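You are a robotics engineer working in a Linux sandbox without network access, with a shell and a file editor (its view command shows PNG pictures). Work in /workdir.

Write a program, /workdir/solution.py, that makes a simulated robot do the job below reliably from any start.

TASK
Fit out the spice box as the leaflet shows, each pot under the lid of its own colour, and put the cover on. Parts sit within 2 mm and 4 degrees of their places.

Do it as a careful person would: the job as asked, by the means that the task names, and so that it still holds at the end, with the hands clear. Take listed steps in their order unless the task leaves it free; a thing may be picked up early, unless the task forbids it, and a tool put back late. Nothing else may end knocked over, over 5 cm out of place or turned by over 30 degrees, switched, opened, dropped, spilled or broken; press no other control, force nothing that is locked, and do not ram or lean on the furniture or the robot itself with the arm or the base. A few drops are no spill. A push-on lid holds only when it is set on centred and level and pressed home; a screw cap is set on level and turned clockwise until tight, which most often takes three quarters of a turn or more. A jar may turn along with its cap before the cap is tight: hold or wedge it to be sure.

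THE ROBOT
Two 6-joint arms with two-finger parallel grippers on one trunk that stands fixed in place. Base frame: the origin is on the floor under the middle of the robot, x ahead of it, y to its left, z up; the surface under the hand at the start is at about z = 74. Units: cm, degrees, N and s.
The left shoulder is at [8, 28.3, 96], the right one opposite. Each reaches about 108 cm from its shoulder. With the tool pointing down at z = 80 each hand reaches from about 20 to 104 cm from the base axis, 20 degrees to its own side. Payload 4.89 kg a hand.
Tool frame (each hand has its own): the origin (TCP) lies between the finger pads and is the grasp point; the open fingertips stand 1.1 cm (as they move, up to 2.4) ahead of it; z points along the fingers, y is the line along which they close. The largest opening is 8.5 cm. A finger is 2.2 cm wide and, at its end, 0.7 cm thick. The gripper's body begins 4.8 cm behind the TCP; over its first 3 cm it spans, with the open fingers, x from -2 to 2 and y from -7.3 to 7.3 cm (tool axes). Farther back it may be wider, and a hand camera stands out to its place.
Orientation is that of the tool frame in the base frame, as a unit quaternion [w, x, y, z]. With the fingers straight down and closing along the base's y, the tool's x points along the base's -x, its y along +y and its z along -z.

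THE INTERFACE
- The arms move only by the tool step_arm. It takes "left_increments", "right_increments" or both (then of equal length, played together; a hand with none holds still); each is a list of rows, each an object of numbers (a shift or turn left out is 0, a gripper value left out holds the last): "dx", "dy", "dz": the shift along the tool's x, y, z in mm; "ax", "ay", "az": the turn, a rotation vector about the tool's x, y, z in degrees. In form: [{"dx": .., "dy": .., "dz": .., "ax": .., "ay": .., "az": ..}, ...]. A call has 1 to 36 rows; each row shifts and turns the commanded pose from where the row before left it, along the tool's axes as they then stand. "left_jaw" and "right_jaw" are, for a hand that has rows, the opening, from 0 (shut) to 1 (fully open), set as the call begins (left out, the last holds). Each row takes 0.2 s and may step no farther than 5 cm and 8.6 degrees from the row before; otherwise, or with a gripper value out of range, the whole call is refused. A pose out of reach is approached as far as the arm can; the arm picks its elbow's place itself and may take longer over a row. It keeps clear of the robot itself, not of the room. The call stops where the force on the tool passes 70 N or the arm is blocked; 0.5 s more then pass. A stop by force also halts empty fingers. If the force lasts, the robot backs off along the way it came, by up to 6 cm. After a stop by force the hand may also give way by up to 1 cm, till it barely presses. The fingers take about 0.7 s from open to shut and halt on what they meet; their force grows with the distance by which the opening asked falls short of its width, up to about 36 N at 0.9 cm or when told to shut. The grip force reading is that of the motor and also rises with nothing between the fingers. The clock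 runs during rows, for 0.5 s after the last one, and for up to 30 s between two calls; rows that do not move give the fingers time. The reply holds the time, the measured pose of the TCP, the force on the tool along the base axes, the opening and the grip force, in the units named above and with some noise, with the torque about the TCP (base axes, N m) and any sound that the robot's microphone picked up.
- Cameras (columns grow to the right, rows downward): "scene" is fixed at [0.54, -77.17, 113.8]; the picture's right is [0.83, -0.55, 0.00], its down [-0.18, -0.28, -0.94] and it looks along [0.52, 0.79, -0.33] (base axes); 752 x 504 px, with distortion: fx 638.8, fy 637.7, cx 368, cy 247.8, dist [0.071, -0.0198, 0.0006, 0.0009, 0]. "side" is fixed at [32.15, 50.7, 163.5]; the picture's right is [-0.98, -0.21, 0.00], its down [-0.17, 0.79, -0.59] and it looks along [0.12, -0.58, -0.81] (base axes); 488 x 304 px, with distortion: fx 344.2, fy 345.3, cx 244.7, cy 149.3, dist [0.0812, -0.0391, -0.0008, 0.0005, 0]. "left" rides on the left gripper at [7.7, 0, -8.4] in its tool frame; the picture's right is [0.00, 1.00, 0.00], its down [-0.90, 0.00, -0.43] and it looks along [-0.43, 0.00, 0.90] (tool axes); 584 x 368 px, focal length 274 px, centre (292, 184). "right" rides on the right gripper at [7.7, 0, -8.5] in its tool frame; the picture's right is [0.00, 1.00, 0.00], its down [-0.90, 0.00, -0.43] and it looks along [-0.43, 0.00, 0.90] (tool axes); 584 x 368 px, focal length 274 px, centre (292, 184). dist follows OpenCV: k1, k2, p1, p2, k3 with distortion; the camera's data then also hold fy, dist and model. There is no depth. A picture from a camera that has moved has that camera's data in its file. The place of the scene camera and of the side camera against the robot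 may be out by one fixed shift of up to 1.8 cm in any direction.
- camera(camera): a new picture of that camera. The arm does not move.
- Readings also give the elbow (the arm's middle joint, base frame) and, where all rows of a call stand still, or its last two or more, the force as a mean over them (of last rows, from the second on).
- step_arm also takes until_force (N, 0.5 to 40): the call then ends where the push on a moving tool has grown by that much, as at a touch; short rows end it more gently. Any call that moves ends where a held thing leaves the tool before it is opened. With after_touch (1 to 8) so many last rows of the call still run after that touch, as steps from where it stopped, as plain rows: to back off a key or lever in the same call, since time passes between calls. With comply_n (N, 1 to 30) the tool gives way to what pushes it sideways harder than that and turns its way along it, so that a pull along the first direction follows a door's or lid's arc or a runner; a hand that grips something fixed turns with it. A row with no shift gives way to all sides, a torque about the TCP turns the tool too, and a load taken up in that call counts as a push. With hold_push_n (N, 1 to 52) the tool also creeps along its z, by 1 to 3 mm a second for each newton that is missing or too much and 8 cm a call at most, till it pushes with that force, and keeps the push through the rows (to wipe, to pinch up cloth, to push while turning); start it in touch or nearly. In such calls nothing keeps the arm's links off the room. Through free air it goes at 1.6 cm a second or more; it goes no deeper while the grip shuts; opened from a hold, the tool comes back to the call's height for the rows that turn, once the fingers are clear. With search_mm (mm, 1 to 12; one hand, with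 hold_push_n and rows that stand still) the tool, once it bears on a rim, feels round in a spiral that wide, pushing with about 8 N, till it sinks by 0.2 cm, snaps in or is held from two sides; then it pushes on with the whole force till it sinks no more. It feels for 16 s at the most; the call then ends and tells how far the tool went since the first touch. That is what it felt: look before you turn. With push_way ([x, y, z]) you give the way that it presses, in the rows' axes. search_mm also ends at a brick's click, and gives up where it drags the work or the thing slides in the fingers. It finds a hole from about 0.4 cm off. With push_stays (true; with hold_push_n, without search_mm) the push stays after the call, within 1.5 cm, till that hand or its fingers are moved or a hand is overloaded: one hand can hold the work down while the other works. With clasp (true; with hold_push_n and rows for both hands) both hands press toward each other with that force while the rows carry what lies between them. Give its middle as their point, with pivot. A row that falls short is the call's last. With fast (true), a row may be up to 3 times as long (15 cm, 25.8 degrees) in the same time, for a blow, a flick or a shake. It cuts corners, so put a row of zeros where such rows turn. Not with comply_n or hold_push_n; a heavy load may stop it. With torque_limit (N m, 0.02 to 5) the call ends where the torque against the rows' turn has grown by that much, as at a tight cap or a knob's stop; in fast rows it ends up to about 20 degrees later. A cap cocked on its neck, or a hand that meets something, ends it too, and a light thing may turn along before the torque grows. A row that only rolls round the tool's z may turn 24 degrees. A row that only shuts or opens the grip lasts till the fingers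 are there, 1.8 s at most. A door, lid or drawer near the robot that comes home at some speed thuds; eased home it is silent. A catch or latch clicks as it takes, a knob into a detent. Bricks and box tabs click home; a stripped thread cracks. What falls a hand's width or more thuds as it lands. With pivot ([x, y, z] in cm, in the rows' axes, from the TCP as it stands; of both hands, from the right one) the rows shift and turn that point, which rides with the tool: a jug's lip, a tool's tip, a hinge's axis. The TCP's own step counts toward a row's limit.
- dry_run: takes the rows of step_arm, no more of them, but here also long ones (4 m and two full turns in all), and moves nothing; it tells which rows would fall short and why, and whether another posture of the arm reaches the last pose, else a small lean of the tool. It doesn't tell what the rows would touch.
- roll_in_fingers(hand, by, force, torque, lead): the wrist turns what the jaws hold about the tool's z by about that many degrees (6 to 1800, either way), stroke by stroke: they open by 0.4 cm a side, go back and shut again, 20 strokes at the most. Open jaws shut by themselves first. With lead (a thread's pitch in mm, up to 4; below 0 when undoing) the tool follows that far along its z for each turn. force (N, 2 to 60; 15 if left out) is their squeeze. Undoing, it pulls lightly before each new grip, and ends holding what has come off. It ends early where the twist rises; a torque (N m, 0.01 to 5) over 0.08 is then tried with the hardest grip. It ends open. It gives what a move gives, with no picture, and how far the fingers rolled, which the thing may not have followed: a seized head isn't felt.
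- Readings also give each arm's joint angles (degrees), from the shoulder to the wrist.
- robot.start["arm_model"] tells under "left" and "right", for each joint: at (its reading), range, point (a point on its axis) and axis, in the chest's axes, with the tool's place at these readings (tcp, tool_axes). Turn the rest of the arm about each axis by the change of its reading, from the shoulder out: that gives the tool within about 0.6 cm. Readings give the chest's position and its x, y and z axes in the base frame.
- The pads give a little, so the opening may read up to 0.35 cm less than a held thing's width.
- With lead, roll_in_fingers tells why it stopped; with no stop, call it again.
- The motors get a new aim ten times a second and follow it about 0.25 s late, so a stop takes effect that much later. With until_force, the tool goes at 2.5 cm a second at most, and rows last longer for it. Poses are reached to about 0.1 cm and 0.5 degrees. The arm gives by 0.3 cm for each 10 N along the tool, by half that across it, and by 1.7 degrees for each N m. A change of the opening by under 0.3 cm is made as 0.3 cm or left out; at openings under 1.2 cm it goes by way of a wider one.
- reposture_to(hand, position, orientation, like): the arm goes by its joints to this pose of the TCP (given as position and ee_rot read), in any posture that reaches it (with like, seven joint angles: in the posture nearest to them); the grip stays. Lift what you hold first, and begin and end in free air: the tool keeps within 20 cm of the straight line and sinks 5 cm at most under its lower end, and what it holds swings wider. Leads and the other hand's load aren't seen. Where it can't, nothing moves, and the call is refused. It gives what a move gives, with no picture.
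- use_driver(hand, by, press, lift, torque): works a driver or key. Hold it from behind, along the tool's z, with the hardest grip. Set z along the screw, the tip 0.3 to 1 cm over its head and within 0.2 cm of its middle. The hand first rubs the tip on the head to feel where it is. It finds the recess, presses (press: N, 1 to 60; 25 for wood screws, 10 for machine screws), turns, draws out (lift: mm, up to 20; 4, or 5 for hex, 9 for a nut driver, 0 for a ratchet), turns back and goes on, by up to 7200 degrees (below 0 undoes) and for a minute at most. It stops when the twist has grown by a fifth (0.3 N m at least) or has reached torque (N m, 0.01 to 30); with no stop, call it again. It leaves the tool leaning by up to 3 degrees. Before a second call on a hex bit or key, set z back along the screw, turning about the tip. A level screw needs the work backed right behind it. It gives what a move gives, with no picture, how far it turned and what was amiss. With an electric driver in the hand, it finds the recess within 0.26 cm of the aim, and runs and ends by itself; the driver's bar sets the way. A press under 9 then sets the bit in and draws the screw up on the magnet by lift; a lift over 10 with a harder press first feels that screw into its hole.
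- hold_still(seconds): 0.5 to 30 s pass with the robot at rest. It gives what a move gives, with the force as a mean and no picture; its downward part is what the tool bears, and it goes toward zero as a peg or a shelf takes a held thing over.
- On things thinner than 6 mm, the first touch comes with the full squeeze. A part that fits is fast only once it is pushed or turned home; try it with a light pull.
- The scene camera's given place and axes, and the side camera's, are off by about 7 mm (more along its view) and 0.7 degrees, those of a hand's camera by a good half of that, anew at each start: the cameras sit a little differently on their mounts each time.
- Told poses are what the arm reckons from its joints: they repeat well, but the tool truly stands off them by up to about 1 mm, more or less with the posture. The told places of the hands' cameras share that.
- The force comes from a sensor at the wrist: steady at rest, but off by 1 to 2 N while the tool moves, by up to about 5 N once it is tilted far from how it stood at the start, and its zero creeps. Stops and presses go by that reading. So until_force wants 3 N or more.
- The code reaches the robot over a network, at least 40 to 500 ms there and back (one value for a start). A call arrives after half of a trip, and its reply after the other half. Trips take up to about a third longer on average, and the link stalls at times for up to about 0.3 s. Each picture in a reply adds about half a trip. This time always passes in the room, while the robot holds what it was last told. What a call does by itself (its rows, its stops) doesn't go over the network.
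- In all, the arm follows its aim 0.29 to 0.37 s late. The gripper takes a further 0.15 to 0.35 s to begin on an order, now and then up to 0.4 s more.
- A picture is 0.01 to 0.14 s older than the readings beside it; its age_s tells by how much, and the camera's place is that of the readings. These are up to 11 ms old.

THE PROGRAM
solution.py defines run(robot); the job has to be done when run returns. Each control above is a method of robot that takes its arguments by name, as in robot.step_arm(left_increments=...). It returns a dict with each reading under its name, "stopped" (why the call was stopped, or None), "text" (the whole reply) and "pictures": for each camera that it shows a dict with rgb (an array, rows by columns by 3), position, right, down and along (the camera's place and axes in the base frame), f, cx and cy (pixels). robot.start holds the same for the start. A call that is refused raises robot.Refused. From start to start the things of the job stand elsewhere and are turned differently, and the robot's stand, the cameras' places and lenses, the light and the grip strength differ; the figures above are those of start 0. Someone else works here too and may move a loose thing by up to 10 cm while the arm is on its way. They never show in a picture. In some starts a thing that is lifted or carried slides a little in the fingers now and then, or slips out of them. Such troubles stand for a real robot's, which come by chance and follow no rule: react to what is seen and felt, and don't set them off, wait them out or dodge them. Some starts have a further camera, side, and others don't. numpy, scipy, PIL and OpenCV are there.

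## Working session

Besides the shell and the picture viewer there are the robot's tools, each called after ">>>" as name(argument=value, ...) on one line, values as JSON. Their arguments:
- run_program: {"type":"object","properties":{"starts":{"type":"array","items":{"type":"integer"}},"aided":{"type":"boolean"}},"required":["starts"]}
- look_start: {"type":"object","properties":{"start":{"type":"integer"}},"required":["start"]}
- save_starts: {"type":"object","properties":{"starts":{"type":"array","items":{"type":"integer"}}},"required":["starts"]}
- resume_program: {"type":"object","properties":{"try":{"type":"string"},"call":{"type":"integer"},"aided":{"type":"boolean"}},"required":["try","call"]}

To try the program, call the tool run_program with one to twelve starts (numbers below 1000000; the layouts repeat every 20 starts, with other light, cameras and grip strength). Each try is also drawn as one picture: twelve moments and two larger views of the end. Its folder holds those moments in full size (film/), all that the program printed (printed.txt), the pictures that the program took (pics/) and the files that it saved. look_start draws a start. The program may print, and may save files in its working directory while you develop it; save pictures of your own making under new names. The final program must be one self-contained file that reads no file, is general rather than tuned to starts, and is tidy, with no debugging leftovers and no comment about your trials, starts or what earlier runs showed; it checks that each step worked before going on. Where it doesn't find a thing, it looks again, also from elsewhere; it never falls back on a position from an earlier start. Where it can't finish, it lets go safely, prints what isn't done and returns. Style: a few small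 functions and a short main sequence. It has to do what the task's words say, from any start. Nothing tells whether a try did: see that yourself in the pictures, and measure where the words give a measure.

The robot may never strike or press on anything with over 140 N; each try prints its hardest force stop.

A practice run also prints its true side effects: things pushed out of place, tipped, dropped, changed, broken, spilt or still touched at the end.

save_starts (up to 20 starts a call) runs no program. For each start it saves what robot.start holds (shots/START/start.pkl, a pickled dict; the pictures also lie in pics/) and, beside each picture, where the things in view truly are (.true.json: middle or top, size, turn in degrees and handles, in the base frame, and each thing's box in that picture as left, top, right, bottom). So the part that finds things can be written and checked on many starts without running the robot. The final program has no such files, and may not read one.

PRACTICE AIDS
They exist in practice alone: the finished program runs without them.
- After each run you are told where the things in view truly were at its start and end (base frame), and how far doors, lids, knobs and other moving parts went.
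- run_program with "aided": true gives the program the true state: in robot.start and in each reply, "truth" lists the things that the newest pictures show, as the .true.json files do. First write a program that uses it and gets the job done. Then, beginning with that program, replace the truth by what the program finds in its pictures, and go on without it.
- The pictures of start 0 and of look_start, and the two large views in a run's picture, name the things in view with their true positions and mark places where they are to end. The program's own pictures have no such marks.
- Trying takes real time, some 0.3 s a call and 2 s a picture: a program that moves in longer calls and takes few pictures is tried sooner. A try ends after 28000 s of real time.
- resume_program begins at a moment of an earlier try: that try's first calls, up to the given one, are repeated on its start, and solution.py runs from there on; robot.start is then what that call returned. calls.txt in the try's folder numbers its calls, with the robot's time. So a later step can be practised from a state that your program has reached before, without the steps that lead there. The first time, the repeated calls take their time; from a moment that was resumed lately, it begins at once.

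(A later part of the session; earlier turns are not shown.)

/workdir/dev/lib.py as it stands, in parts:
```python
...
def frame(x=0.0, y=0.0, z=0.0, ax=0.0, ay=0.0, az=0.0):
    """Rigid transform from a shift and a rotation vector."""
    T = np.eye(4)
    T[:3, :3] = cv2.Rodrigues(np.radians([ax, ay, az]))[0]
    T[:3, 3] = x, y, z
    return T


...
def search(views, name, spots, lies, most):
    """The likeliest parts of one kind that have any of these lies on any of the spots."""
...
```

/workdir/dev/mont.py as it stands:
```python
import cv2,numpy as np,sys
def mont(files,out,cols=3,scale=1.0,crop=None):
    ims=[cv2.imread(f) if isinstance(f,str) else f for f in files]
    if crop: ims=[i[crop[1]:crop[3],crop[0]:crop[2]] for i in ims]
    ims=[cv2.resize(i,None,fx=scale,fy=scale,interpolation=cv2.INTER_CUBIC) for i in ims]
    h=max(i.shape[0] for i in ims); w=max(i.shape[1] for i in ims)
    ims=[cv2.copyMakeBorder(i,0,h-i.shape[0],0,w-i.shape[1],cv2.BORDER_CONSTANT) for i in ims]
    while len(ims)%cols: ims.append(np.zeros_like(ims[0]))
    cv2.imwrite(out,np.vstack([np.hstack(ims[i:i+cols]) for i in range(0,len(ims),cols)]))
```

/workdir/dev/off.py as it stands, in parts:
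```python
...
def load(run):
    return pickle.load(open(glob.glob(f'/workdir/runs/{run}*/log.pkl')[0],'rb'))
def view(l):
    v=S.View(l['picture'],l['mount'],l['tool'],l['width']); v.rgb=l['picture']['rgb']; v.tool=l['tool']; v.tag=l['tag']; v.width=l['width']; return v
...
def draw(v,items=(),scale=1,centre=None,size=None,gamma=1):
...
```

```bash
cd /workdir/dev && cat dbg.py drops.txt build.sh show.sh off.py; ls; ls ../runs | tail -30
```

```text
import pickle as _pk, traceback as _tb, sys as _sys
LOG, NOTES, NOW = [], [], [0]
def fmt(T): return '[' + ' '.join(f'{x:.2f}' for x in unframe(T)) + ']'
def note(*a):
    NOTES.append(f'{NOW[0]:6.1f} p{len(LOG)-1:03d} ' + ' '.join(f'{x:.2f}' if isinstance(x, (float, np.floating)) else str(np.round(x, 2)) if isinstance(x, np.ndarray) else str(x) for x in a))
_vinit = View.__init__
def _vi(self, picture, mount, tool, width):
    _vinit(self, picture, mount, tool, width)
    LOG.append(dict(picture={k: picture[k] for k in ('rgb', 'f', 'cx', 'cy', 'position', 'right', 'down', 'along')}, mount=mount, tool=tool, width=width, t=NOW[0], tag='/'.join(_sys._getframe(i).f_code.co_name for i in (3, 4, 5))))
View.__init__ = _vi
_look = Arm.look
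def _lk(self, *a, **k):
    v = _look(self, *a, **k); LOG[-1].update(side=self.side, hold=self.hold, base=self.base, part=self.part and self.part.name); return v
Arm.look = _lk
_move = Arm.move
def _mv(self, *a, **k):
    r = _move(self, *a, **k); NOW[0] = self.reply['time_s']
    extra = [f'{k}: {v}' for k, v in self.reply.items() if ('sound' in k or 'hear' in k or 'micro' in k) and v]
    if extra: note('SOUND', extra)
    if self.reply['stopped'] and 'as much as was asked' not in self.reply['stopped']: note('STOPPED', self.reply['stopped'], self.width, fmt(self.pose))
    return r
Arm.move = _mv
_run = run
def run(robot):
    try: _run(robot)
    except BaseException: note(_tb.format_exc()); raise
    finally:
        _pk.dump(LOG, open('log.pkl', 'wb')); open('notes.txt', 'w').write('\n'.join(NOTES) + '\n')

# practice only: let go of parts over the box or over other parts, then recover; the truth is logged
USE_TRUTH = True
ROBOT, TRUTH, DROPPED = [], {}, set()
_look2 = Arm.look
def _lk2(self, viewpoint=None):
    if viewpoint is not None: self.move(*self.over(viewpoint), opening=8.5)
    reply = self.robot.camera(camera=self.side)
    for t in reply.get('truth', ()): TRUTH[t['name']] = t
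    v = View(reply['pictures'][self.side], self.mount, self.pose, self.width)
    LOG[-1].update(side=self.side, hold=self.hold, base=self.base, part=self.part and self.part.name, truth=reply.get('truth'))
    return v
Arm.look = _lk2
_insert = Job.insert
def _ins(self, arm, colour):
    key = arm.part.name, colour
    rng = np.random.default_rng([int(abs(arm.robot.start['left_position'][0]) * 100), int(self.board[0] * 1000), STEPS.index(key)])
    if key not in DROPPED and (rng.random() < 0.6 or colour is None):
        DROPPED.add(key)
        T = raised(self.place_of(arm, colour), CARRY_HEIGHT)
        way = (T - arm.pose @ arm.hold)[:2, 3]; way /= norm(way)
        target = self.base.pose[:2, 3] + rng.uniform(-2.5, 2.5, 2) - way * rng.uniform(0, 6 if colour else 11)
        if key[0] == 'plate' and rng.random() < 0.5:
            near = min((p for p in self.loose if p.name == 'pot'), key=lambda p: norm(p.pose[:2, 3] - self.board - (0, 15)))
            target = near.pose[:2, 3] + rng.uniform(-4, 4, 2)
        T[:2, 3] = target - way * 5
        arm.carry(T, stride=3)
        arm.move(frame(*way * 11) @ arm.aim, stride=2.2, opening=arm.width + 1.5)
        note('DROP', key, target)
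        arm.grip = 9
        raise Mishap('practice drop')
    return _insert(self, arm, colour)
Job.insert = _ins
_hunt = Job.hunt
def _hn(self, name):
    fitted = [p for p in self.fitted.values()]
    ts = [t for n, t in TRUTH.items() if n.endswith(name) and not any(p.name == name and norm((p.pose @ frame(z=t['size'][2] / 2))[:3, 3] - t['centre']) < 1 for p in self.loose + fitted)]
    note('HUNT', name, dict(trail=self.trail[:3, 3].round(1).tolist(), truth=ts, known=[(p.name, unframe(p.pose).round(2).tolist()) for p in self.others(None)]))
    if not USE_TRUTH: return _hunt(self, name)
    out = []
    for t in ts:
        arm = self.use(self.left if t['centre'][1] > self.board[1] else self.right)
        views = [arm.look_at(frame(*self.trail[:2, 3], BOARD_TOP + 1), 25, yaw) for yaw in (-65, 0, 65)]
        c = frame(*t['centre']); kind = KINDS[name]
        P = np.array([c @ frame(az=w) @ frame(ay=t.get('tilt', 0)) @ frame(az=a - w) @ frame(z=-t['size'][2] / 2) for w in range(0, 360, 8) for a in ([0] if kind.tipped else range(-45, 45, 3))])
        views = self.views[arm] + views
        sc = likeness(views, kind.edges, P)
        T, s = refine(views, kind.edges, P[sc.argmax()], (.1, .1, .1, 3, 3, 2), about=P[sc.argmax()] @ frame(z=t['size'][2] / 2))
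        note('TRUE', name, fmt(T), s, sc.max(), t['name'])
        out.append(Part(name, T, 0.7, np.array(TINTS.get(t['name'].split()[0], (0, 0)))))
    return out
Job.hunt = _hn
#!/bin/bash
cd /workdir/dev
if [ "$1" = final ]; then grep -v '#D$' main.py > ../solution.py; else cat main.py dbg.py > ../solution.py; fi
cp ../solution.py lib.py; [ "$1" = final ] || true
grep -v '#D$' main.py > lib.py; python3 -c "import lib" && wc -l lib.py
#!/bin/bash
# show.sh run from to
grep -v "unreachable\|centred\| base \|STEP\|SHORT\|LAG" /workdir/runs/$1/notes.txt | awk -v a=${2:-0} -v b=${3:-99999} '$1>=a && $1<=b' | sed -e "s/, 'known'.*//" -e "s/'size': \[[^]]*\], //g" -e "s/, 'foot_top_z': \[[^]]*\]//g" -e 's/moved \[[^]]*\]//' -e 's/stopped in row/row/' -e 's/hand): the force.*//' -e "s/'//g" | cut -c1-${4:-150}
import pickle,json,glob,numpy as np,cv2,time
from mont import mont
import lib as S
np.set_printoptions(precision=2,suppress=True,linewidth=200)
inv=np.linalg.inv
def load(run):
    return pickle.load(open(glob.glob(f'/workdir/runs/{run}*/log.pkl')[0],'rb'))
def view(l):
    v=S.View(l['picture'],l['mount'],l['tool'],l['width']); v.rgb=l['picture']['rgb']; v.tool=l['tool']; v.tag=l['tag']; v.width=l['width']; return v
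def truth(s):
    th={}
    for f in glob.glob(f'/workdir/shots/{s%20}/pics/*.true.json'):
        for t in json.load(open(f))['things']: th[t['name']]=t
    return th
def fmt(T): return '[' + ' '.join(f'{x:.2f}' for x in S.unframe(T)) + ']'
def draw(v,items=(),scale=1,centre=None,size=None,gamma=1):
    rgb=v.rgb if gamma==1 else (255*(v.rgb/255.)**gamma).astype(np.uint8)
    o=np.zeros(2)
    if centre is not None:
        c=np.round(centre if len(centre)==2 else v.project(np.array([centre]))[0]).astype(int); o=c-size//2
        rgb=cv2.warpAffine(rgb,np.float32([[1,0,-o[0]],[0,1,-o[1]]]),(size,size))
    im=cv2.resize(rgb[...,::-1],None,fx=scale,fy=scale,interpolation=cv2.INTER_CUBIC)
    for (shape,T),col in zip(items,[(0,0,255),(0,255,0),(255,128,0),(255,0,255)]*9):
        p,n,seen=S.outline(v,shape,T)
        for q in p[seen]: cv2.circle(im,tuple(((q-o+.5)*scale*8-4).astype(int).tolist()),8+scale,col,-1,cv2.LINE_AA,3)
    return im
CAL.pkl
CANDS.pkl
COL.pkl
FOUND.pkl
P.pkl
P2.pkl
ROWS.pkl
build.sh
cands.py
cev.py
cev2.py
core.py
dbg.py
drops.txt
exp.txt
exp2.py
exp2.txt
exp3.py
exp_slip.txt
explore1.py
geo.py
head.py
insp.py
lib.py
lidev.py
lidev2.py
lidset.py
m1.py
m2.py
m3.py
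main.py
main_v1.py
main_v2.py
main_v3.py
mont.py
off.py
prologue.txt
show.sh
slips.py
srch.py
t1.py
t10.py
t2.py
t3.py
t4.py
t5.py
t6.py
t7.py
t8.py
t9.py
tlist.py
tlist2.py
tpot.py
tpot2.py
tsearch.py
u1.py
u2.py
u3.py
007_start20
008_start22
008_start27
008_start28
008_start33
009_start28
010_start22
010_start25
010_start26
011_start21
011_start24
012_start24
013_start22
013_start28
014_start30
014_start31
014_start32
014_start34
014_start35
014_start36
014_start37
014_start38
014_start39
014_start40
014_start41
014_start43
015_start31
015_start35
015_start39
015_start41
```

```bash
cd /workdir/dev && grep -v "unreachable\|LAG" ../runs/015_start35/notes.txt | sed -e "s/, 'known'.*//" | cut -c1-170 | sed -n 1,140p; ls ../runs/015_start35 | head -20
```

```text
   4.2 p000 overview [68.43 -0.10 75.11 0.03 -0.00 0.16] 1.00
  21.0 p006 calibrated [68.57 0.14 74.95 0.21 0.00 -0.15] 0.85 [0.17 -0.12 0.08 -0.17 0.06 0.22]
  28.5 p007 overview [68.23 0.25 75.20 -0.03 -0.01 -0.16] 1.00
  45.4 p013 calibrated [68.54 0.11 74.83 0.20 0.03 -0.20] 0.87 [-0.20 0.25 0.45 0.11 0.12 0.30]
  85.7 p025  found pot [51.73 -0.49 74.93 0.92 0.39 0.02] 0.95 [-0.05  0.23] 
  85.7 p025  found plate [75.67 30.69 74.90 0.89 -0.52 -13.53] 0.95 [0. 0.] 
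  85.7 p025  found pot [50.79 -10.62 75.04 -0.00 -0.23 0.26] 0.94 [ 0.54 -0.14] 
  85.7 p025  found cover [69.86 -35.78 74.83 0.11 -0.10 5.29] 0.91 [0. 0.] 
  85.7 p025  found lid [50.91 -33.95 74.84 0.01 -0.43 0.00] 0.90 [-0.07  0.24] 
  85.7 p025  found pot [55.94 6.42 74.78 0.35 0.14 -0.33] 0.89 [-0.45 -0.33] 
  85.7 p025  found pot [67.94 -19.24 74.99 0.31 0.39 -0.11] 0.84 [-0.01  0.01] 
  85.7 p025  found lid [79.41 -9.27 74.93 -0.27 -0.95 0.00] 0.78 [-0.18 -0.31] 
  85.7 p025  found lid [78.60 15.41 74.67 1.79 2.62 -0.00] 0.61 [ 0.02 -0.08] 
  85.7 p025  found lid [50.91 -33.95 74.84 0.01 -0.43 0.00] 0.90 [-0.07  0.24] 
  85.7 p025 STEP plate None
 122.3 p027  inspect [75.63 30.69 74.91 0.20 0.06 -13.57] 1.00 moved [-0.03 -0.01 0.01 -0.74 0.50 -0.04] plate [0. 0.]
 122.3 p027  way 0.00 0.00 [75.63 30.67 78.61 0.21 0.04 0.00]
 126.1 p028  pre [0.00 0.01 0.00 0.04 0.06 0.01] 1.00
 131.7 p028  grip 1.40 17.30 [-0.1, 0.0, -0.1]
 137.8 p028 DROP ('plate', None) [69.55 10.77]
 137.8 p028 MISHAP practice drop
 181.6 p040  found plate [70.00 12.74 74.86 0.15 0.12 0.94] 0.97 [0. 0.] 
 181.6 p040  found pot [50.77 -10.66 75.08 0.05 -0.06 -0.13] 0.95 [ 0.58 -0.15] 
 181.6 p040  found lid [50.94 -33.94 74.85 0.06 -1.48 0.00] 0.94 [-0.08  0.25] 
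 181.6 p040  found pot [51.89 -0.59 75.10 -0.26 0.12 0.03] 0.92 [-0.1  0.3] 
 181.6 p040  found cover [69.83 -35.73 74.86 0.54 0.05 5.51] 0.91 [0. 0.] 
 181.6 p040  found pot [55.96 6.45 74.83 0.53 0.09 -0.26] 0.89 [-0.37 -0.24] 
 181.6 p040  found pot [67.92 -19.26 75.02 0.12 0.46 0.20] 0.86 [-0.01 -0.01] 
 181.6 p040  found lid [79.39 -9.27 74.92 0.64 -0.77 -0.00] 0.75 [-0.17 -0.31] 
 181.6 p040  found lid [57.79 38.43 74.58 -14.53 -0.02 0.00] 0.65 [ 0.47 -0.22] 
 181.6 p040  found lid [78.54 15.40 74.78 1.79 2.15 -0.00] 0.65 [ 0.02 -0.08] 
 181.6 p040 STEP plate None
 218.2 p042  inspect [70.07 12.76 74.94 0.18 0.09 0.84] 1.00 moved [0.07 0.02 0.08 0.03 -0.03 -0.09] plate [0. 0.]
 218.2 p042  way 0.00 0.00 [70.08 12.75 78.64 0.18 0.10 0.00]
 221.0 p043  pre [-0.00 -0.02 -0.02 0.02 0.07 0.04] 1.00
 226.5 p043  grip 1.40 17.10 [0.1, -0.3, 0.3]
 230.4 p044  hold [-0.02 0.08 -0.01 -0.06 -0.14 -0.07] 0.86 1.40
 230.4 p044  base [0.40 0.01 0.01 -0.01 -0.00 -0.39] 0.95
 236.9 p044   centred 3 [-0.02 -0.01]
 239.5 p044   down (0, 0) [-0.02 -0.03 0.79 -0.05 -0.01 0.04] stopped in row 10 (left hand): the force on the tool changed by as muc
 241.2 p045  hold [0.00 0.01 0.04 -0.13 -7.47 -0.63] 0.82 1.40
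 241.2 p045  base [-0.01 0.01 -0.00 0.00 -0.00 0.09] 0.78
 245.0 p045   centred 0 [ 0.   -0.04]
 246.8 p045   down (0, 0) [-0.01 0.07 1.34 0.17 0.31 -0.46] stopped in row 6 (left hand): the force on the tool changed by as much
 248.5 p046  hold [0.02 -0.00 -0.01 -0.04 0.01 -0.10] 0.82 1.40
 248.5 p046  base [-0.07 -0.01 -0.00 0.00 -0.00 0.18] 1.00
 252.6 p046   centred 0 [-0.01 -0.01]
 255.5 p046   down (0.15, 0) [-0.01 -0.03 0.77 0.01 -0.48 -0.06] stopped in row 11 (left hand): the force on the tool changed by as muc
 257.1 p047  hold [0.00 -0.02 0.04 -0.09 -6.23 -1.02] 0.85 1.40
 257.1 p047  base [-0.01 -0.00 -0.00 -0.00 -0.00 0.03] 1.00
 261.0 p047   centred 0 [0.01 0.01]
 263.6 p047   down (-0.15, 0) [-0.11 -0.04 0.91 -0.10 0.21 0.48] stopped in row 10 (left hand): the force on the tool changed by as muc
 265.2 p048  hold [0.00 0.01 -0.03 0.01 -4.12 -0.13] 0.79 1.40
 265.2 p048  base [-0.26 0.00 -0.00 0.00 -0.00 0.02] 1.00
 271.7 p048   centred 3 [ 0.02 -0.02]
 273.7 p048   down (0, 0.15) [-0.03 0.02 1.28 0.41 0.02 -0.06] stopped in row 7 (left hand): the force on the tool changed by as much
 275.5 p049  hold [0.02 -0.01 0.00 -0.03 1.81 -0.47] 0.75 1.40
 275.5 p049  base [-0.02 -0.01 -0.00 -0.00 -0.00 -0.12] 1.00
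 279.3 p049   centred 0 [0.03 0.01]
 281.6 p049   down (0, -0.15) [0.04 0.01 1.12 -0.51 -0.02 -0.15] stopped in row 9 (left hand): the force on the tool changed by as much
 283.3 p050  hold [0.01 -0.02 -0.03 0.46 0.92 0.10] 0.77 1.40
 283.3 p050  base [0.01 0.01 -0.00 0.00 -0.00 0.17] 1.00
 287.1 p050   centred 0 [0.02 0.03]
 289.8 p050   down (0.3, 0) [-0.04 -0.07 0.84 0.11 -0.03 -0.21] stopped in row 11 (left hand): the force on the tool changed by as muc
 291.5 p051  hold [0.00 0.02 0.01 0.04 -5.82 -0.95] 0.80 1.40
 291.5 p051  base [0.01 -0.01 -0.00 -0.00 -0.00 -0.04] 1.00
 297.1 p051   centred 2 [0.03 0.02]
 300.3 p051   down (-0.3, 0) [0.02 -0.03 0.71 -0.06 -0.02 0.10] stopped in row 13 (left hand): the force on the tool changed by as muc
 300.3 p051 MISHAP the plate does not go in
 300.3 p051  way 0.39 0.39 [65.05 18.82 78.46 0.00 20.96 0.00]
 352.5 p063  found plate [64.21 18.96 74.86 0.10 -0.19 5.35] 0.94 [0. 0.] 
 352.5 p063  found cover [69.81 -35.80 74.86 -0.10 0.15 5.24] 0.90 [0. 0.] 
 352.5 p063  found pot [50.79 -10.62 75.01 0.11 -0.43 -0.01] 0.89 [ 0.48 -0.17] 
 352.5 p063  found pot [51.74 -0.58 74.72 0.34 -0.04 -0.01] 0.88 [-0.13  0.34] 
 352.5 p063  found lid [50.93 -33.96 74.85 -0.72 -0.73 -0.00] 0.88 [-0.06  0.25] 
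 352.5 p063  found pot [55.95 6.43 74.77 0.31 0.27 0.02] 0.87 [-0.36 -0.31] 
 352.5 p063  found pot [67.93 -19.23 74.99 0.50 0.52 0.19] 0.87 [-0.01 -0.  ] 
 352.5 p063  found lid [79.41 -9.26 74.92 -0.06 -0.33 0.00] 0.77 [-0.18 -0.31] 
 352.5 p063  found lid [78.62 15.40 74.73 1.44 1.72 -5.90] 0.67 [ 0.02 -0.09] 
 352.5 p063  found lid [57.77 38.49 74.56 -14.18 1.81 0.00] 0.64 [ 0.47 -0.23] 
 352.5 p063 STEP plate None
 388.9 p065  inspect [64.24 18.92 74.95 0.25 0.11 5.22] 1.00 moved [0.02 -0.03 0.09 0.16 0.29 -0.12] plate [0. 0.]
 388.9 p065  way 0.00 0.00 [64.25 18.91 78.65 0.24 0.12 0.00]
 392.1 p066  pre [-0.02 -0.02 -0.00 0.02 -0.02 0.03] 1.00
 397.6 p066  grip 1.40 17.70 [0.0, -0.6, 0.0]
 402.0 p067  hold [-0.03 0.08 -0.06 0.08 -0.89 0.09] 0.91 1.40
 402.0 p067  base [0.39 -0.00 0.01 -0.01 -0.01 -0.41] 0.99
 406.7 p067   centred 1 [0.01 0.01]
 409.3 p067   down (0, 0) [-0.06 -0.03 0.88 -0.04 -0.13 -0.36] stopped in row 10 (left hand): the force on the tool changed by as muc
 411.0 p068  hold [0.00 -0.01 0.09 -0.25 -7.75 -1.15] 0.85 1.40
 411.0 p068  base [-0.01 0.01 -0.00 -0.00 -0.00 0.07] 0.89
 414.8 p068   centred 0 [-0.04 -0.03]
 417.7 p068   down (0, 0) [0.02 -0.00 0.75 0.15 -0.09 -0.02] stopped in row 12 (left hand): the force on the tool changed by as muc
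 419.4 p069  hold [0.00 -0.01 0.00 -0.10 -7.08 -1.32] 0.88 1.36
 419.4 p069  base [-0.10 -0.01 -0.00 0.00 -0.00 0.27] 1.00
 423.2 p069   centred 0 [ 0.05 -0.02]
 426.0 p069   down (0.15, 0) [-0.03 0.01 0.84 0.09 0.21 0.07] stopped in row 11 (left hand): the force on the tool changed by as muc
 427.8 p070  hold [-0.00 0.01 -0.04 0.09 -6.48 -1.00] 0.75 1.36
 427.8 p070  base [-0.31 0.01 -0.00 -0.00 -0.00 0.10] 1.00
 434.3 p070   centred 3 [ 0.01 -0.03]
 437.1 p070   down (-0.15, 0) [0.05 -0.00 0.83 -0.11 -0.07 0.03] stopped in row 12 (left hand): the force on the tool changed by as muc
 438.8 p071  hold [0.01 -0.02 -0.00 0.36 7.77 0.23] 0.78 1.36
 438.8 p071  base [0.02 0.03 -0.00 -0.00 -0.00 -0.13] 1.00
 446.1 p071   centred 3 [-0.09  0.05]
 448.2 p071   down (0, 0.15) [-0.07 0.01 1.34 0.22 0.24 -0.10] stopped in row 7 (left hand): the force on the tool changed by as much
 449.8 p072  hold [0.01 0.03 -0.01 -0.12 0.60 -0.18] 0.82 1.36
 449.8 p072  base [-0.01 -0.03 -0.00 0.00 -0.00 0.14] 1.00
 453.6 p072   centred 0 [-0.03 -0.01]
 456.1 p072   down (0, -0.15) [0.03 0.03 0.94 -0.21 -0.41 -0.14] stopped in row 9 (left hand): the force on the tool changed by as much
 457.8 p073  hold [0.00 -0.04 0.02 0.45 -2.13 0.37] 0.83 1.36
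 457.8 p073  base [0.04 -0.09 -0.00 -0.00 -0.00 -0.22] 1.00
 465.1 p073   centred 3 [ 0.09 -0.05]
 467.7 p073   down (0.3, 0) [0.01 -0.03 0.92 0.02 0.15 0.42] stopped in row 10 (left hand): the force on the tool changed by as muc
 469.4 p074  hold [-0.00 0.03 -0.03 -0.19 -6.98 -0.71] 0.77 1.36
 469.4 p074  base [0.02 0.01 -0.00 0.00 -0.00 -0.08] 1.00
 473.2 p074   centred 0 [-0.05  0.01]
 476.3 p074   down (-0.3, 0) [0.06 -0.03 0.77 -0.25 0.17 -0.25] stopped in row 12 (left hand): the force on the tool changed by as muc
 476.3 p074 MISHAP the plate does not go in
 476.3 p074  way 0.39 0.39 [65.06 18.82 78.52 0.00 22.81 0.00]
 529.2 p086  found plate [64.11 19.01 74.87 0.12 -0.41 9.08] 0.95 [0. 0.] 
 529.2 p086  found pot [50.79 -10.64 75.07 -0.03 -0.04 -0.37] 0.94 [ 0.61 -0.11] 
 529.2 p086  found pot [51.78 -0.49 74.94 0.97 -0.05 -0.14] 0.94 [-0.08  0.24] 
 529.2 p086  found cover [69.84 -35.76 74.87 0.16 -0.04 5.30] 0.91 [0. 0.] 
 529.2 p086  found lid [50.92 -33.93 74.89 0.04 -0.20 0.00] 0.90 [-0.06  0.24] 
 529.2 p086  found pot [67.93 -19.24 75.00 0.42 0.45 0.03] 0.84 [-0.01 -0.01] 
 529.2 p086  found pot [55.93 6.42 74.76 0.29 0.16 -0.25] 0.82 [-0.37 -0.28] 
 529.2 p086  found lid [79.40 -9.28 74.94 -0.15 -0.60 0.00] 0.80 [-0.18 -0.32] 
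 529.2 p086  found lid [78.58 15.42 74.72 1.45 3.28 0.00] 0.61 [ 0.02 -0.08] 
 529.2 p086  found lid [50.92 -33.93 74.89 0.04 -0.20 0.00] 0.90 [-0.06  0.24] 
 529.2 p086 STEP plate None
 565.6 p088  inspect [64.14 18.99 74.91 0.25 -0.07 8.96] 1.00 moved [0.02 -0.03 0.04 0.15 0.33 -0.12] plate [0. 0.]
 565.6 p088  way 0.00 0.00 [64.14 18.97 78.61 0.25 -0.05 -0.00]
 569.4 p089  pre [0.01 -0.02 0.01 0.05 0.07 0.06] 1.00
 574.9 p089  grip 1.36 17.70 [-0.1, -0.9, 0.1]
 579.5 p090  hold [-0.00 0.17 -0.01 0.02 0.05 -0.02] 0.89 1.36
 579.5 p090  base [0.01 0.01 -0.00 0.00 -0.00 0.05] 0.83
 585.0 p090   centred 2 [-0.05 -0.  ]
 587.4 p090   down (0, 0) [-0.01 -0.03 1.00 -0.00 -0.08 0.11] stopped in row 9 (left hand): the force on the tool changed by as much
 589.0 p091  hold [0.01 0.02 0.03 -0.47 -2.69 -0.23] 0.88 1.36
 589.0 p091  base [0.01 -0.01 -0.00 0.00 -0.00 0.14] 0.89
calls.txt
film
film.png
log.pkl
notes.txt
pics
printed.txt
solution.py
```

```bash
cd /workdir/dev && ./build.sh && cat > v1.py <<'E'
from off import *
L=load('015_start35')
ims=[]
for i in (44,45,48,67):
    l=L[i]; v=view(l)
    base0=L[13].get('base')
    B=S.frame(68.54,0.11,74.83,0.20,0.03,-0.20)
    ims.append(draw(v,[(S.SHOULDER,B),(S.SHOULDER,B@S.frame(0.4))],scale=2))
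cv2.imwrite('/tmp/a.png',np.vstack([np.hstack(ims[:2]),np.hstack(ims[2:])]))
E
python3 v1.py; python3 - <<'E'
import json,glob
for f in glob.glob('/workdir/shots/15/pics/*scene.true.json'):
    for t in json.load(open(f))['things']:
        print(t)
E
```

```text
800 lib.py
{'name': 'well plate', 'centre': [75.6, 30.6, 76.5], 'size': [11.9, 11.9, 3.3], 'yaw': 77.0, 'tilt': 0, 'foot_top_z': [74.9, 78.2], 'box': [-9, 342, 132, 400]}
{'name': 'red spice pot', 'centre': [50.7, -10.8, 77.0], 'size': [4.4, 4.4, 4.2], 'yaw': -83.0, 'tilt': 0, 'foot_top_z': [74.9, 79.1], 'box': [413, 276, 444, 312]}
{'name': 'red pot lid', 'centre': [57.8, 38.6, 75.6], 'size': [4.4, 4.4, 2.2], 'yaw': -58.0, 'tilt': 17, 'foot_top_z': [73.6, 77.5], 'box': [83, 421, 135, 462]}
{'name': 'green spice pot', 'centre': [56.0, 6.3, 77.0], 'size': [4.4, 4.4, 4.2], 'yaw': 166.0, 'tilt': 0, 'foot_top_z': [74.9, 79.1], 'box': [313, 300, 349, 342]}
{'name': 'green pot lid', 'centre': [79.3, -9.4, 76.0], 'size': [4.4, 4.4, 2.2], 'yaw': -4.0, 'tilt': 0, 'foot_top_z': [74.9, 77.1], 'box': [256, 269, 278, 281]}
{'name': 'blue spice pot', 'centre': [51.8, -0.7, 77.0], 'size': [4.4, 4.4, 4.2], 'yaw': 14.0, 'tilt': 0, 'foot_top_z': [74.9, 79.1], 'box': [370, 292, 404, 332]}
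{'name': 'blue pot lid', 'centre': [50.9, -34.1, 76.0], 'size': [4.4, 4.4, 2.2], 'yaw': -87.0, 'tilt': 0, 'foot_top_z': [74.9, 77.1], 'box': [475, 259, 500, 275]}
{'name': 'white spice pot', 'centre': [67.9, -19.4, 77.0], 'size': [4.4, 4.4, 4.2], 'yaw': 67.0, 'tilt': 0, 'foot_top_z': [74.9, 79.1], 'box': [346, 251, 373, 282]}
{'name': 'white pot lid', 'centre': [78.6, 15.3, 76.0], 'size': [4.4, 4.4, 2.2], 'yaw': -56.0, 'tilt': 0, 'foot_top_z': [74.9, 77.1], 'box': [136, 309, 171, 331]}
{'name': 'spice box cover', 'centre': [69.8, -35.9, 78.4], 'size': [13.2, 13.2, 7.0], 'yaw': -85.0, 'tilt': 0, 'foot_top_z': [74.9, 81.9], 'box': [356, 220, 438, 267]}
{'name': 'spice box base', 'centre': [68.5, 0.0, 76.4], 'size': [13.2, 13.2, 3.0], 'yaw': -90.0, 'tilt': 0, 'foot_top_z': [74.9, 77.9], 'box': [229, 275, 340, 326]}
{'name': 'blue felt board', 'centre': [66.5, 0.0, 74.4], 'size': [74.0, 32.0, 0.9], 'yaw': -90.0, 'tilt': 0, 'foot_top_z': [74.0, 74.9], 'box': [-22, 249, 494, 469]}
{'name': 'spice box leaflet', 'centre': [97.7, 5.4, 87.3], 'size': [42.0, 19.3, 26.5], 'yaw': -93.0, 'tilt': 0, 'foot_top_z': [74.0, 100.5], 'box': [-20, 119, 256, 346]}
```

View /tmp/a.png

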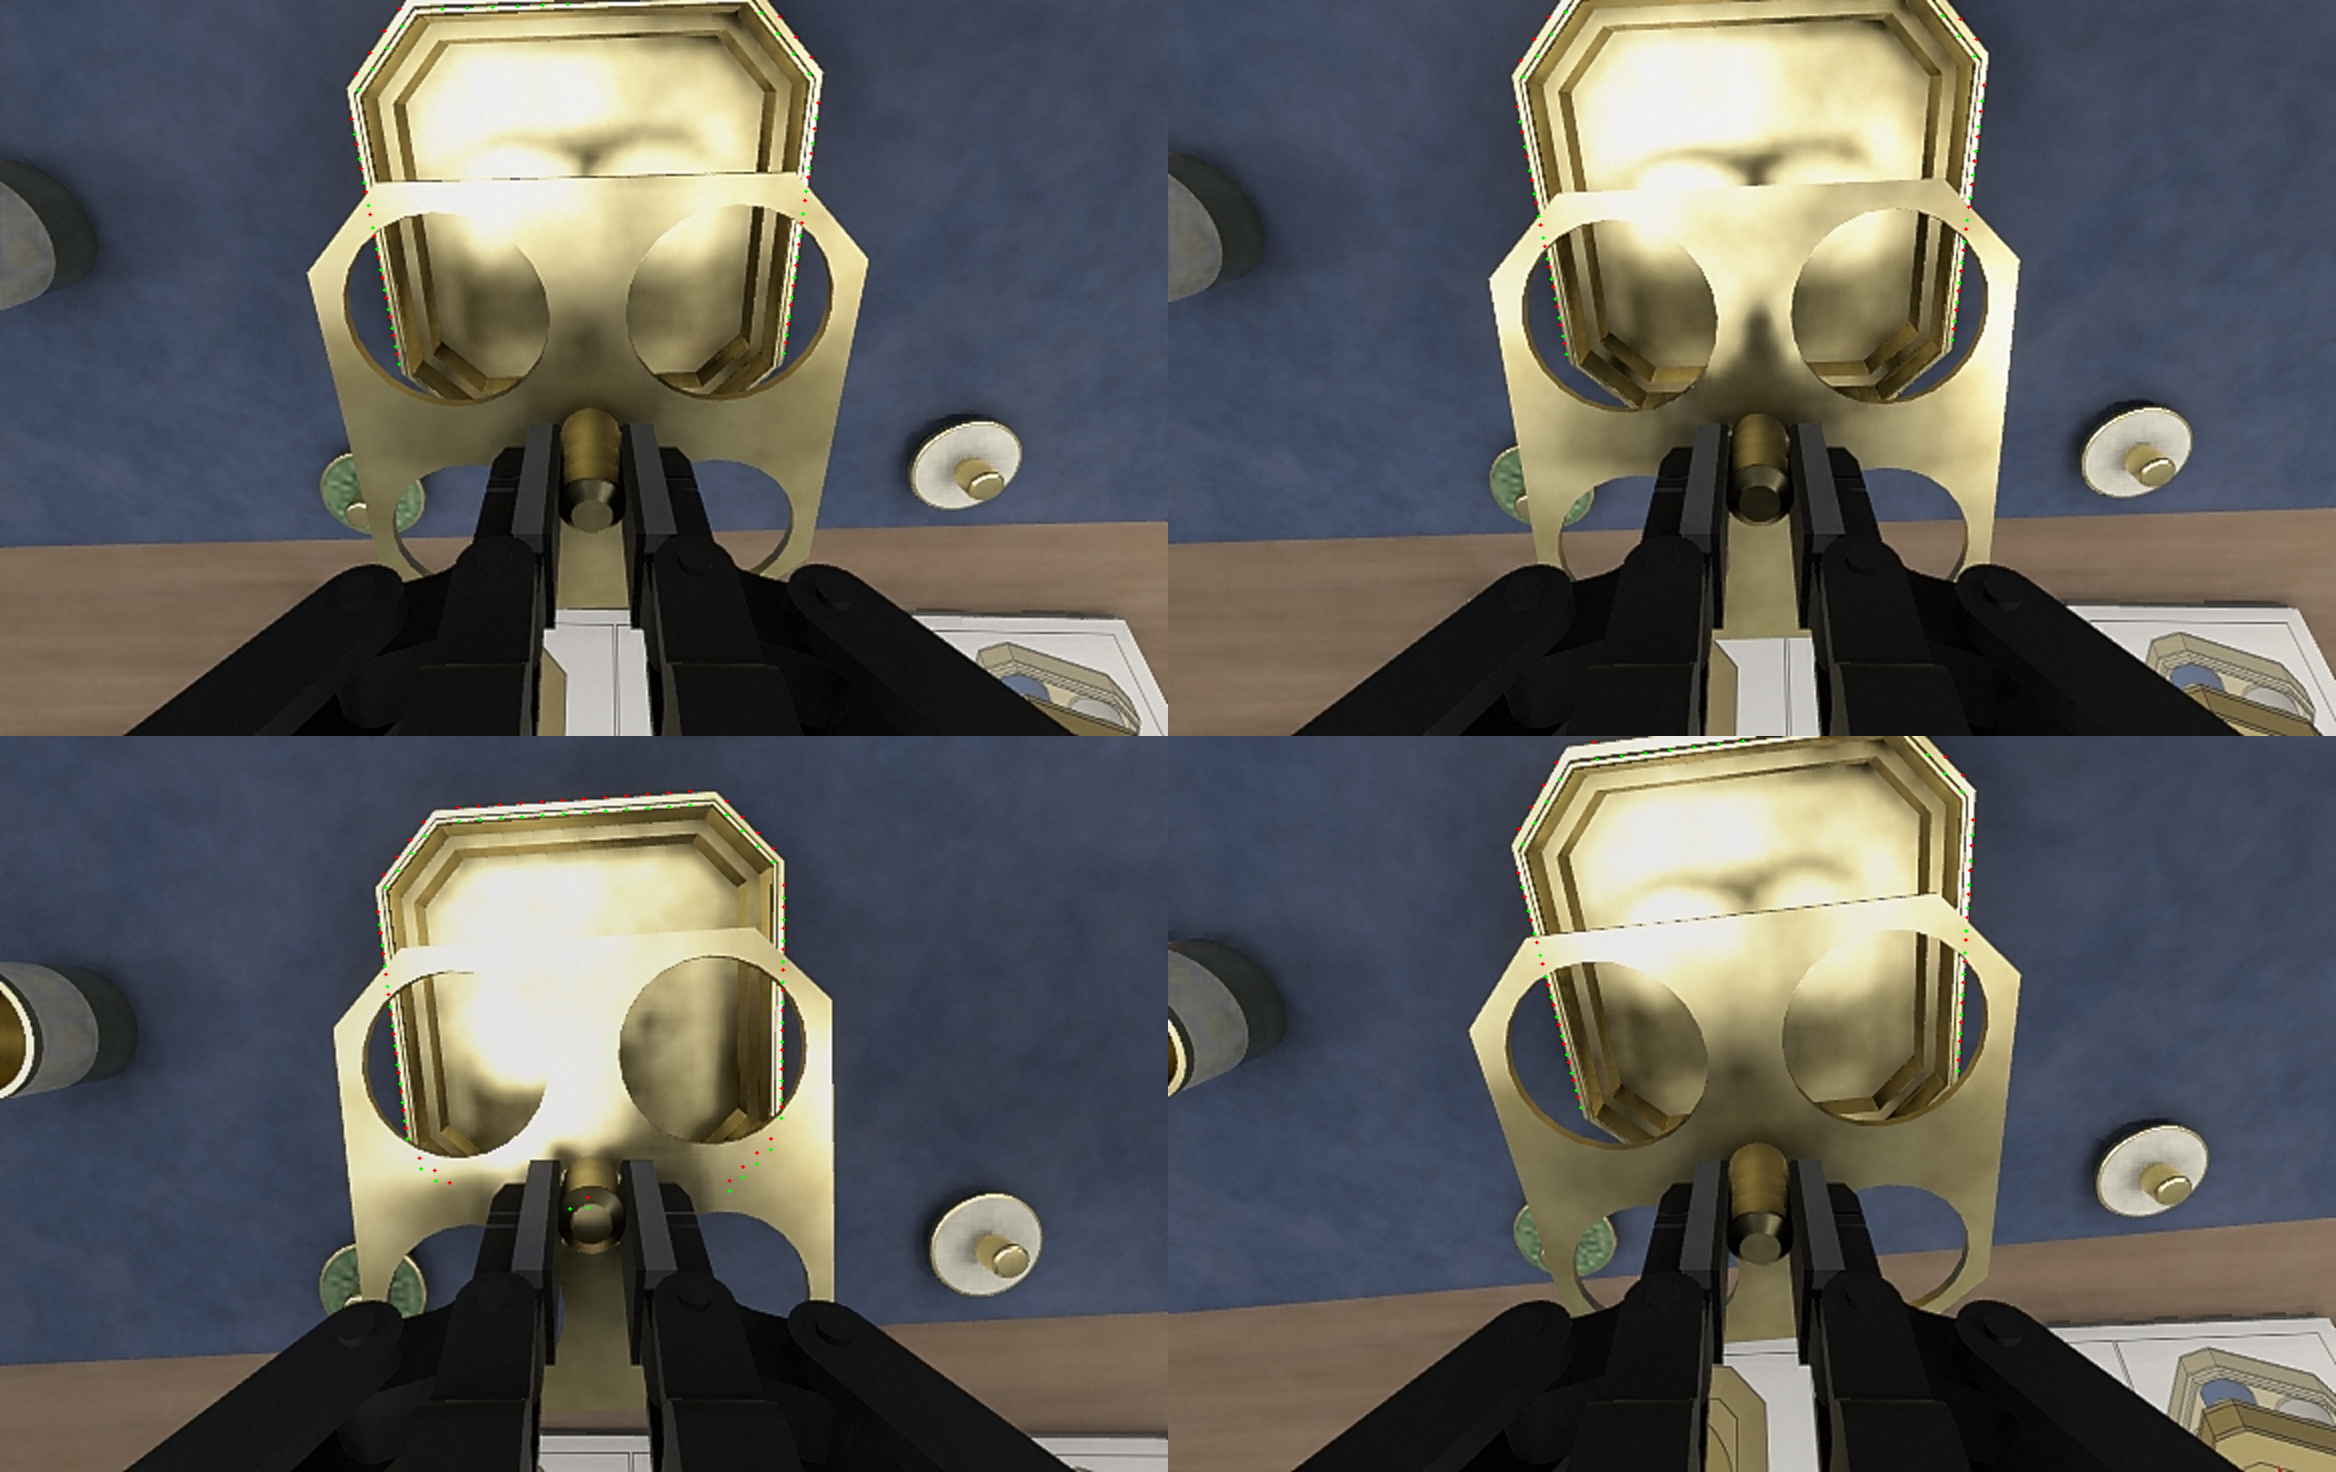

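```bash
cd /workdir/dev && cat > bstat.py <<'E'
import glob,re,collections,numpy as np
st=collections.defaultdict(list)
for f in sorted(glob.glob('/workdir/runs/01[0-9]_start*/notes.txt')):
    step=None;first=True
    for ln in open(f):
        m=re.search(r'STEP (\w+) (\w+)',ln)
        if m: step=m.groups(); first=True
        m=re.search(r' base \[([^]]*)\] ([\d.]+)',ln)
        if m:
            v=np.array(m.group(1).split(),float)
            st[step].append((np.hypot(*v[:2]),abs(v[5]),float(m.group(2)),f.split('/')[3],ln.split()[1]))
for k,v in st.items():
    a=np.array([x[:3] for x in v])
    print(k,len(v),'shift q50/90/max',np.quantile(a[:,0],[.5,.9,1]).round(2),'yaw',np.quantile(a[:,1],[.5,.9,1]).round(2),'supp min/10/50',np.quantile(a[:,2],[0,.1,.5]).round(2),[(x[3][:3]+x[3][9:],x[4],round(x[0],2)) for x in v if x[0]>0.17 and '015' not in x[3]][:8])
E
python3 bstat.py
```

```text
None 5 shift q50/90/max [53.92 71.58 73.54] yaw [0.08 0.24 0.26] supp min/10/50 [0.93 0.95 1.  ] [('01022', 'p025', np.float64(53.92)), ('01025', 'p025', np.float64(49.53)), ('01026', 'p025', np.float64(73.54)), ('01121', 'p025', np.float64(68.64)), ('01124', 'p032', np.float64(53.84))]
('plate', 'None') 37 shift q50/90/max [0.03 0.16 0.4 ] yaw [0.09 0.2  0.41] supp min/10/50 [0.68 0.89 1.  ] []
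('pot', 'red') 31 shift q50/90/max [0.04 0.09 0.15] yaw [0.04 0.09 0.15] supp min/10/50 [0.94 0.97 1.  ] []
('pot', 'green') 32 shift q50/90/max [0.04 0.1  0.15] yaw [0.03 0.12 0.19] supp min/10/50 [0.68 0.88 0.97] []
('pot', 'blue') 20 shift q50/90/max [0.04 0.07 0.1 ] yaw [0.09 0.17 0.21] supp min/10/50 [1. 1. 1.] []
('pot', 'white') 18 shift q50/90/max [0.03 0.11 0.12] yaw [0.04 0.19 0.23] supp min/10/50 [1. 1. 1.] []
('lid', 'red') 16 shift q50/90/max [0.06 0.1  0.15] yaw [0.09 0.19 0.34] supp min/10/50 [0.78 0.84 0.94] []
('lid', 'green') 20 shift q50/90/max [0.05 0.09 0.22] yaw [0.11 0.23 0.26] supp min/10/50 [0.62 0.8  0.91] []
('lid', 'blue') 14 shift q50/90/max [0.04 0.06 0.1 ] yaw [0.13 0.28 0.34] supp min/10/50 [1. 1. 1.] []
('lid', 'white') 14 shift q50/90/max [0.05 0.09 0.1 ] yaw [0.1  0.23 0.26] supp min/10/50 [0.98 1.   1.  ] []
('cover', 'None') 13 shift q50/90/max [0.02 0.08 0.08] yaw [0.02 0.13 0.16] supp min/10/50 [0.83 0.95 1.  ] []
```

```bash
cd /workdir/dev && ./show.sh 015_start39 0 99999 170 | grep -v "found" | sed -n 1,110p
```

```text
   6.0 p000 overview [53.99 -5.11 74.73 0.00 -0.00 -0.05] 1.00
  27.1 p006 calibrated [53.54 -5.12 74.98 0.11 -0.18 -0.04] 0.87 [-0.03 -0.17 -0.48 0.16 0.01 -0.28]
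  35.3 p007 overview [54.12 -4.53 74.23 -0.01 0.01 0.27] 1.00
  56.3 p013 calibrated [53.53 -5.01 74.80 -0.05 -0.07 0.40] 0.87 [-0.55 -0.09 -0.98 0.28 0.14 0.01]
 143.9 p027  inspect [62.17 20.78 74.84 0.04 -0.09 -29.62] 0.99  plate [0. 0.]
 143.9 p027  way 0.00 0.00 [62.17 20.78 78.54 0.02 -0.10 -0.00]
 148.8 p028  pre [-0.01 -0.00 0.02 -0.12 0.02 -0.07] 0.98
 155.4 p028  grip 1.40 19.40 [0.2, -0.4, 0.8]
 162.0 p028 DROP (plate, None) [64.9   6.21]
 162.0 p028 MISHAP practice drop
 214.7 p040 HUNT plate {trail: [63.0, 0.6, 86.5], truth: [{name: well plate, centre: [68.0, 11.2, 78.5], yaw: 176.0, tilt: 25}]
 254.6 p043 TRUE plate [67.42 10.78 76.93 -17.23 17.44 -0.57] 0.65 0.60 well plate
 265.3 p045  inspect [67.45 10.75 76.94 -17.26 17.44 -0.68] 0.84  plate [0. 0.]
 265.3 p045  way 0.32 0.32 [68.21 11.80 80.59 -14.04 9.41 13.33]
 268.5 p046  pre [0.01 -0.04 0.01 0.00 0.06 0.01] 0.85
 275.1 p046  grip 1.40 18.70 [-1.3, -0.1, 0.1]
 280.1 p047  hold [0.01 -0.10 -0.05 -0.57 0.74 0.25] 0.82 1.40
 289.3 p047   down (0, 0) [-0.00 -0.05 0.14 0.30 0.15 -0.11] row 17 (left 
 302.0 p049  inspect [53.55 -5.05 76.55 -0.27 -0.21 0.51] 0.72  plate [0. 0.]
 302.0 p049  sits [ 0.01 -0.03] 0.02 0.09
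 316.0 p051  inspect [42.83 -23.82 74.98 -0.02 0.11 0.65] 0.91  pot [ 0.53 -0.05]
 316.0 p051  way 0.00 0.00 [42.84 -23.82 79.97 -0.02 0.11 -0.00]
 319.9 p052  pre [-0.01 -0.00 0.01 -0.06 0.16 0.00] 0.80
 326.5 p052  grip 4.32 18.50 [0.4, 0.4, 0.3]
 332.0 p053  hold [0.12 -0.08 -0.03 0.27 -0.16 -0.49] 0.76 4.32
 342.5 p053   down (0, 0) [-0.02 0.01 0.00 -0.02 0.05 -0.16] row 22 (right 
 356.6 p055  inspect [56.64 -2.01 75.38 0.20 -0.62 45.69] 0.83  pot [ 0.37 -0.49]
 356.6 p055  sits [0.   0.01] -0.08 -0.04
 370.8 p057  inspect [63.90 7.27 74.81 0.08 0.49 -0.16] 0.88  pot [-0.37 -0.28]
 370.8 p057  way 0.00 0.00 [63.94 7.26 79.80 0.08 0.49 0.00]
 374.8 p058  pre [-0.01 0.01 0.01 -0.05 0.02 0.02] 0.86
 381.4 p058  grip 4.28 18.80 [0.4, -0.2, 0.1]
 388.3 p058 DROP (pot, green) [55.65  2.1 ]
 388.3 p058 MISHAP practice drop
 480.2 p072  inspect [37.90 10.35 74.81 0.13 0.17 0.29] 0.82  pot [ 0.05 -0.17]
 480.2 p072  way 0.00 0.00 [37.91 10.34 79.80 0.13 0.17 0.00]
 484.5 p073  pre [-0.02 0.01 0.00 -0.06 0.18 0.03] 0.69
 491.0 p073  grip 4.32 18.90 [1.0, 0.0, 0.3]
 496.6 p074  hold [0.01 0.04 -0.05 -0.03 -0.25 0.42] 0.58 4.32
 509.8 p074   down (0, 0) [0.00 0.02 0.01 -0.03 -0.19 -0.07] row 24 (left 
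 521.0 p076  inspect [56.65 -8.14 75.22 -0.24 0.08 -44.09] 0.77  pot [ 0.07 -0.23]
 521.0 p076  sits [ 0.07 -0.05] -0.04 -0.02
 531.6 p078  inspect [56.56 33.03 74.54 -16.64 -0.12 -0.12] 0.82  pot [-0.29  0.45]
 531.6 p078  way 0.00 0.00 [56.56 34.46 79.33 -16.64 -0.10 0.02]
 536.0 p079  pre [-0.04 0.00 0.00 0.02 0.14 0.05] 0.77
 542.5 p079  grip 4.28 18.70 [-0.9, 0.2, 0.1]
 550.4 p079 DROP (pot, blue) [53.02 -2.78]
 550.4 p079 MISHAP practice drop
 641.5 p093  inspect [50.89 16.63 76.87 38.70 -80.32 5.41] 0.90  pot [-0.1   0.36]
 641.5 p093  way 1.82 0.34 [48.55 15.32 78.15 6.36 -24.45 28.68]
 646.1 p094  pre [0.13 0.06 0.00 -0.02 -0.04 0.01] 0.40
 649.8 p094 MISHAP the left hand was held up: row 11 (left 
 740.2 p108  inspect [50.85 16.60 76.94 38.19 -79.72 5.55] 0.77  pot [-0.2   0.35]
 740.2 p108  way 1.93 0.34 [48.51 15.30 78.25 6.35 -24.46 28.63]
 744.0 p109  pre [0.06 0.03 -0.00 -0.24 0.34 -0.15] 0.40
 747.6 p109 MISHAP the left hand was held up: row 11 (left 
 838.9 p123  inspect [50.88 16.59 76.88 47.66 -74.54 -5.80] 0.79  pot [-0.17  0.42]
 838.9 p123  way 2.15 0.34 [48.54 15.30 78.18 6.31 -24.46 28.47]
 842.9 p124  pre [0.09 0.09 -0.00 -0.26 0.40 -0.04] 0.40
 846.4 p124 MISHAP the left hand was held up: row 10 (left 
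 939.0 p138  inspect [50.88 16.62 76.87 48.36 -74.84 -6.01] 0.92  pot [-0.21  0.42]
 939.0 p138  way 2.23 0.34 [48.54 15.31 78.15 6.34 -24.46 28.60]
 943.7 p139  pre [0.10 0.09 -0.00 -0.03 -0.03 -0.01] 0.37
 947.3 p139 MISHAP the left hand was held up: row 11 (left 
1037.5 p153  inspect [50.85 16.58 76.90 37.22 -80.11 6.27] 0.73  pot [-0.16  0.45]
1037.5 p153  way 2.36 0.34 [48.51 15.28 78.21 6.30 -24.47 28.41]
1041.5 p154  pre [0.10 0.05 -0.00 -0.14 0.32 -0.05] 0.40
1044.9 p154 MISHAP the left hand was held up: row 10 (left 
1136.2 p168  inspect [50.88 16.59 76.91 47.71 -74.84 -5.48] 0.81  pot [-0.18  0.41]
1136.2 p168  way 2.44 0.34 [48.54 15.28 78.20 6.34 -24.46 28.59]
1140.4 p169  pre [0.06 0.09 -0.00 -0.30 0.31 -0.07] 0.39
1143.8 p169 MISHAP the left hand was held up: row 10 (left 
1234.2 p183  inspect [50.89 16.63 76.87 48.53 -74.74 -6.20] 0.87  pot [-0.17  0.44]
1234.2 p183  way 2.55 0.34 [48.54 15.33 78.15 6.34 -24.46 28.61]
1238.9 p184  pre [0.10 0.07 -0.00 -0.39 0.23 -0.18] 0.38
1242.3 p184 MISHAP the left hand was held up: row 10 (left 
1331.9 p198  inspect [50.87 16.60 76.92 37.86 -79.78 6.15] 0.79  pot [-0.23  0.35]
1331.9 p198  way 2.60 0.44 [48.35 15.19 78.11 8.93 -34.23 28.34]
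1336.0 p199  pre [0.07 0.04 0.00 -0.09 0.16 -0.04] 0.40
1339.4 p199 MISHAP the left hand was held up: row 10 (left 
1432.2 p213  inspect [50.87 16.58 76.87 47.35 -74.74 -5.39] 0.84  pot [-0.14  0.38]
1432.2 p213  way 3.01 0.44 [48.35 15.18 78.06 8.84 -34.24 28.05]
1436.4 p214  pre [0.08 0.09 0.00 -0.11 0.24 -0.04] 0.41
1439.7 p214 MISHAP the left hand was held up: row 10 (left 
1533.4 p228  inspect [50.88 16.63 76.91 48.50 -74.91 -5.87] 0.87  pot [-0.18  0.42]
1533.4 p228  way 2.94 0.44 [48.36 15.22 78.06 8.92 -34.23 28.28]
1538.0 p229  pre [0.06 0.07 0.00 -0.14 0.14 -0.05] 0.35
1541.5 p229 MISHAP the left hand was held up: row 10 (left 
1634.8 p243  inspect [50.85 16.61 76.90 37.67 -79.70 6.23] 0.75  pot [-0.21  0.45]
1634.8 p243  way 3.15 0.98 [49.12 15.64 78.34 -1.27 4.89 29.20]
1638.0 p244  pre [0.00 0.01 -0.01 0.05 -0.06 0.18] 0.86
1641.9 p244 MISHAP the left hand was held up: row 11 (left 
1733.3 p258  inspect [50.89 16.59 76.93 47.52 -74.83 -5.26] 0.83  pot [-0.18  0.44]
1733.3 p258  way 3.18 0.44 [48.36 15.19 78.11 8.89 -34.23 28.18]
1737.5 p259  pre [0.06 0.07 0.00 -0.14 0.23 -0.02] 0.41
1741.0 p259 MISHAP the left hand was held up: row 10 (left 
1831.6 p273  inspect [50.90 16.61 76.89 48.20 -74.85 -5.93] 0.88  pot [-0.16  0.45]
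1831.6 p273  way 3.36 1.01 [49.17 15.65 78.30 -1.27 4.89 29.01]
1835.8 p274  pre [-0.01 0.03 0.01 -0.14 0.24 0.05] 0.84
1839.4 p274 MISHAP the left hand was held up: row 11 (left 
```

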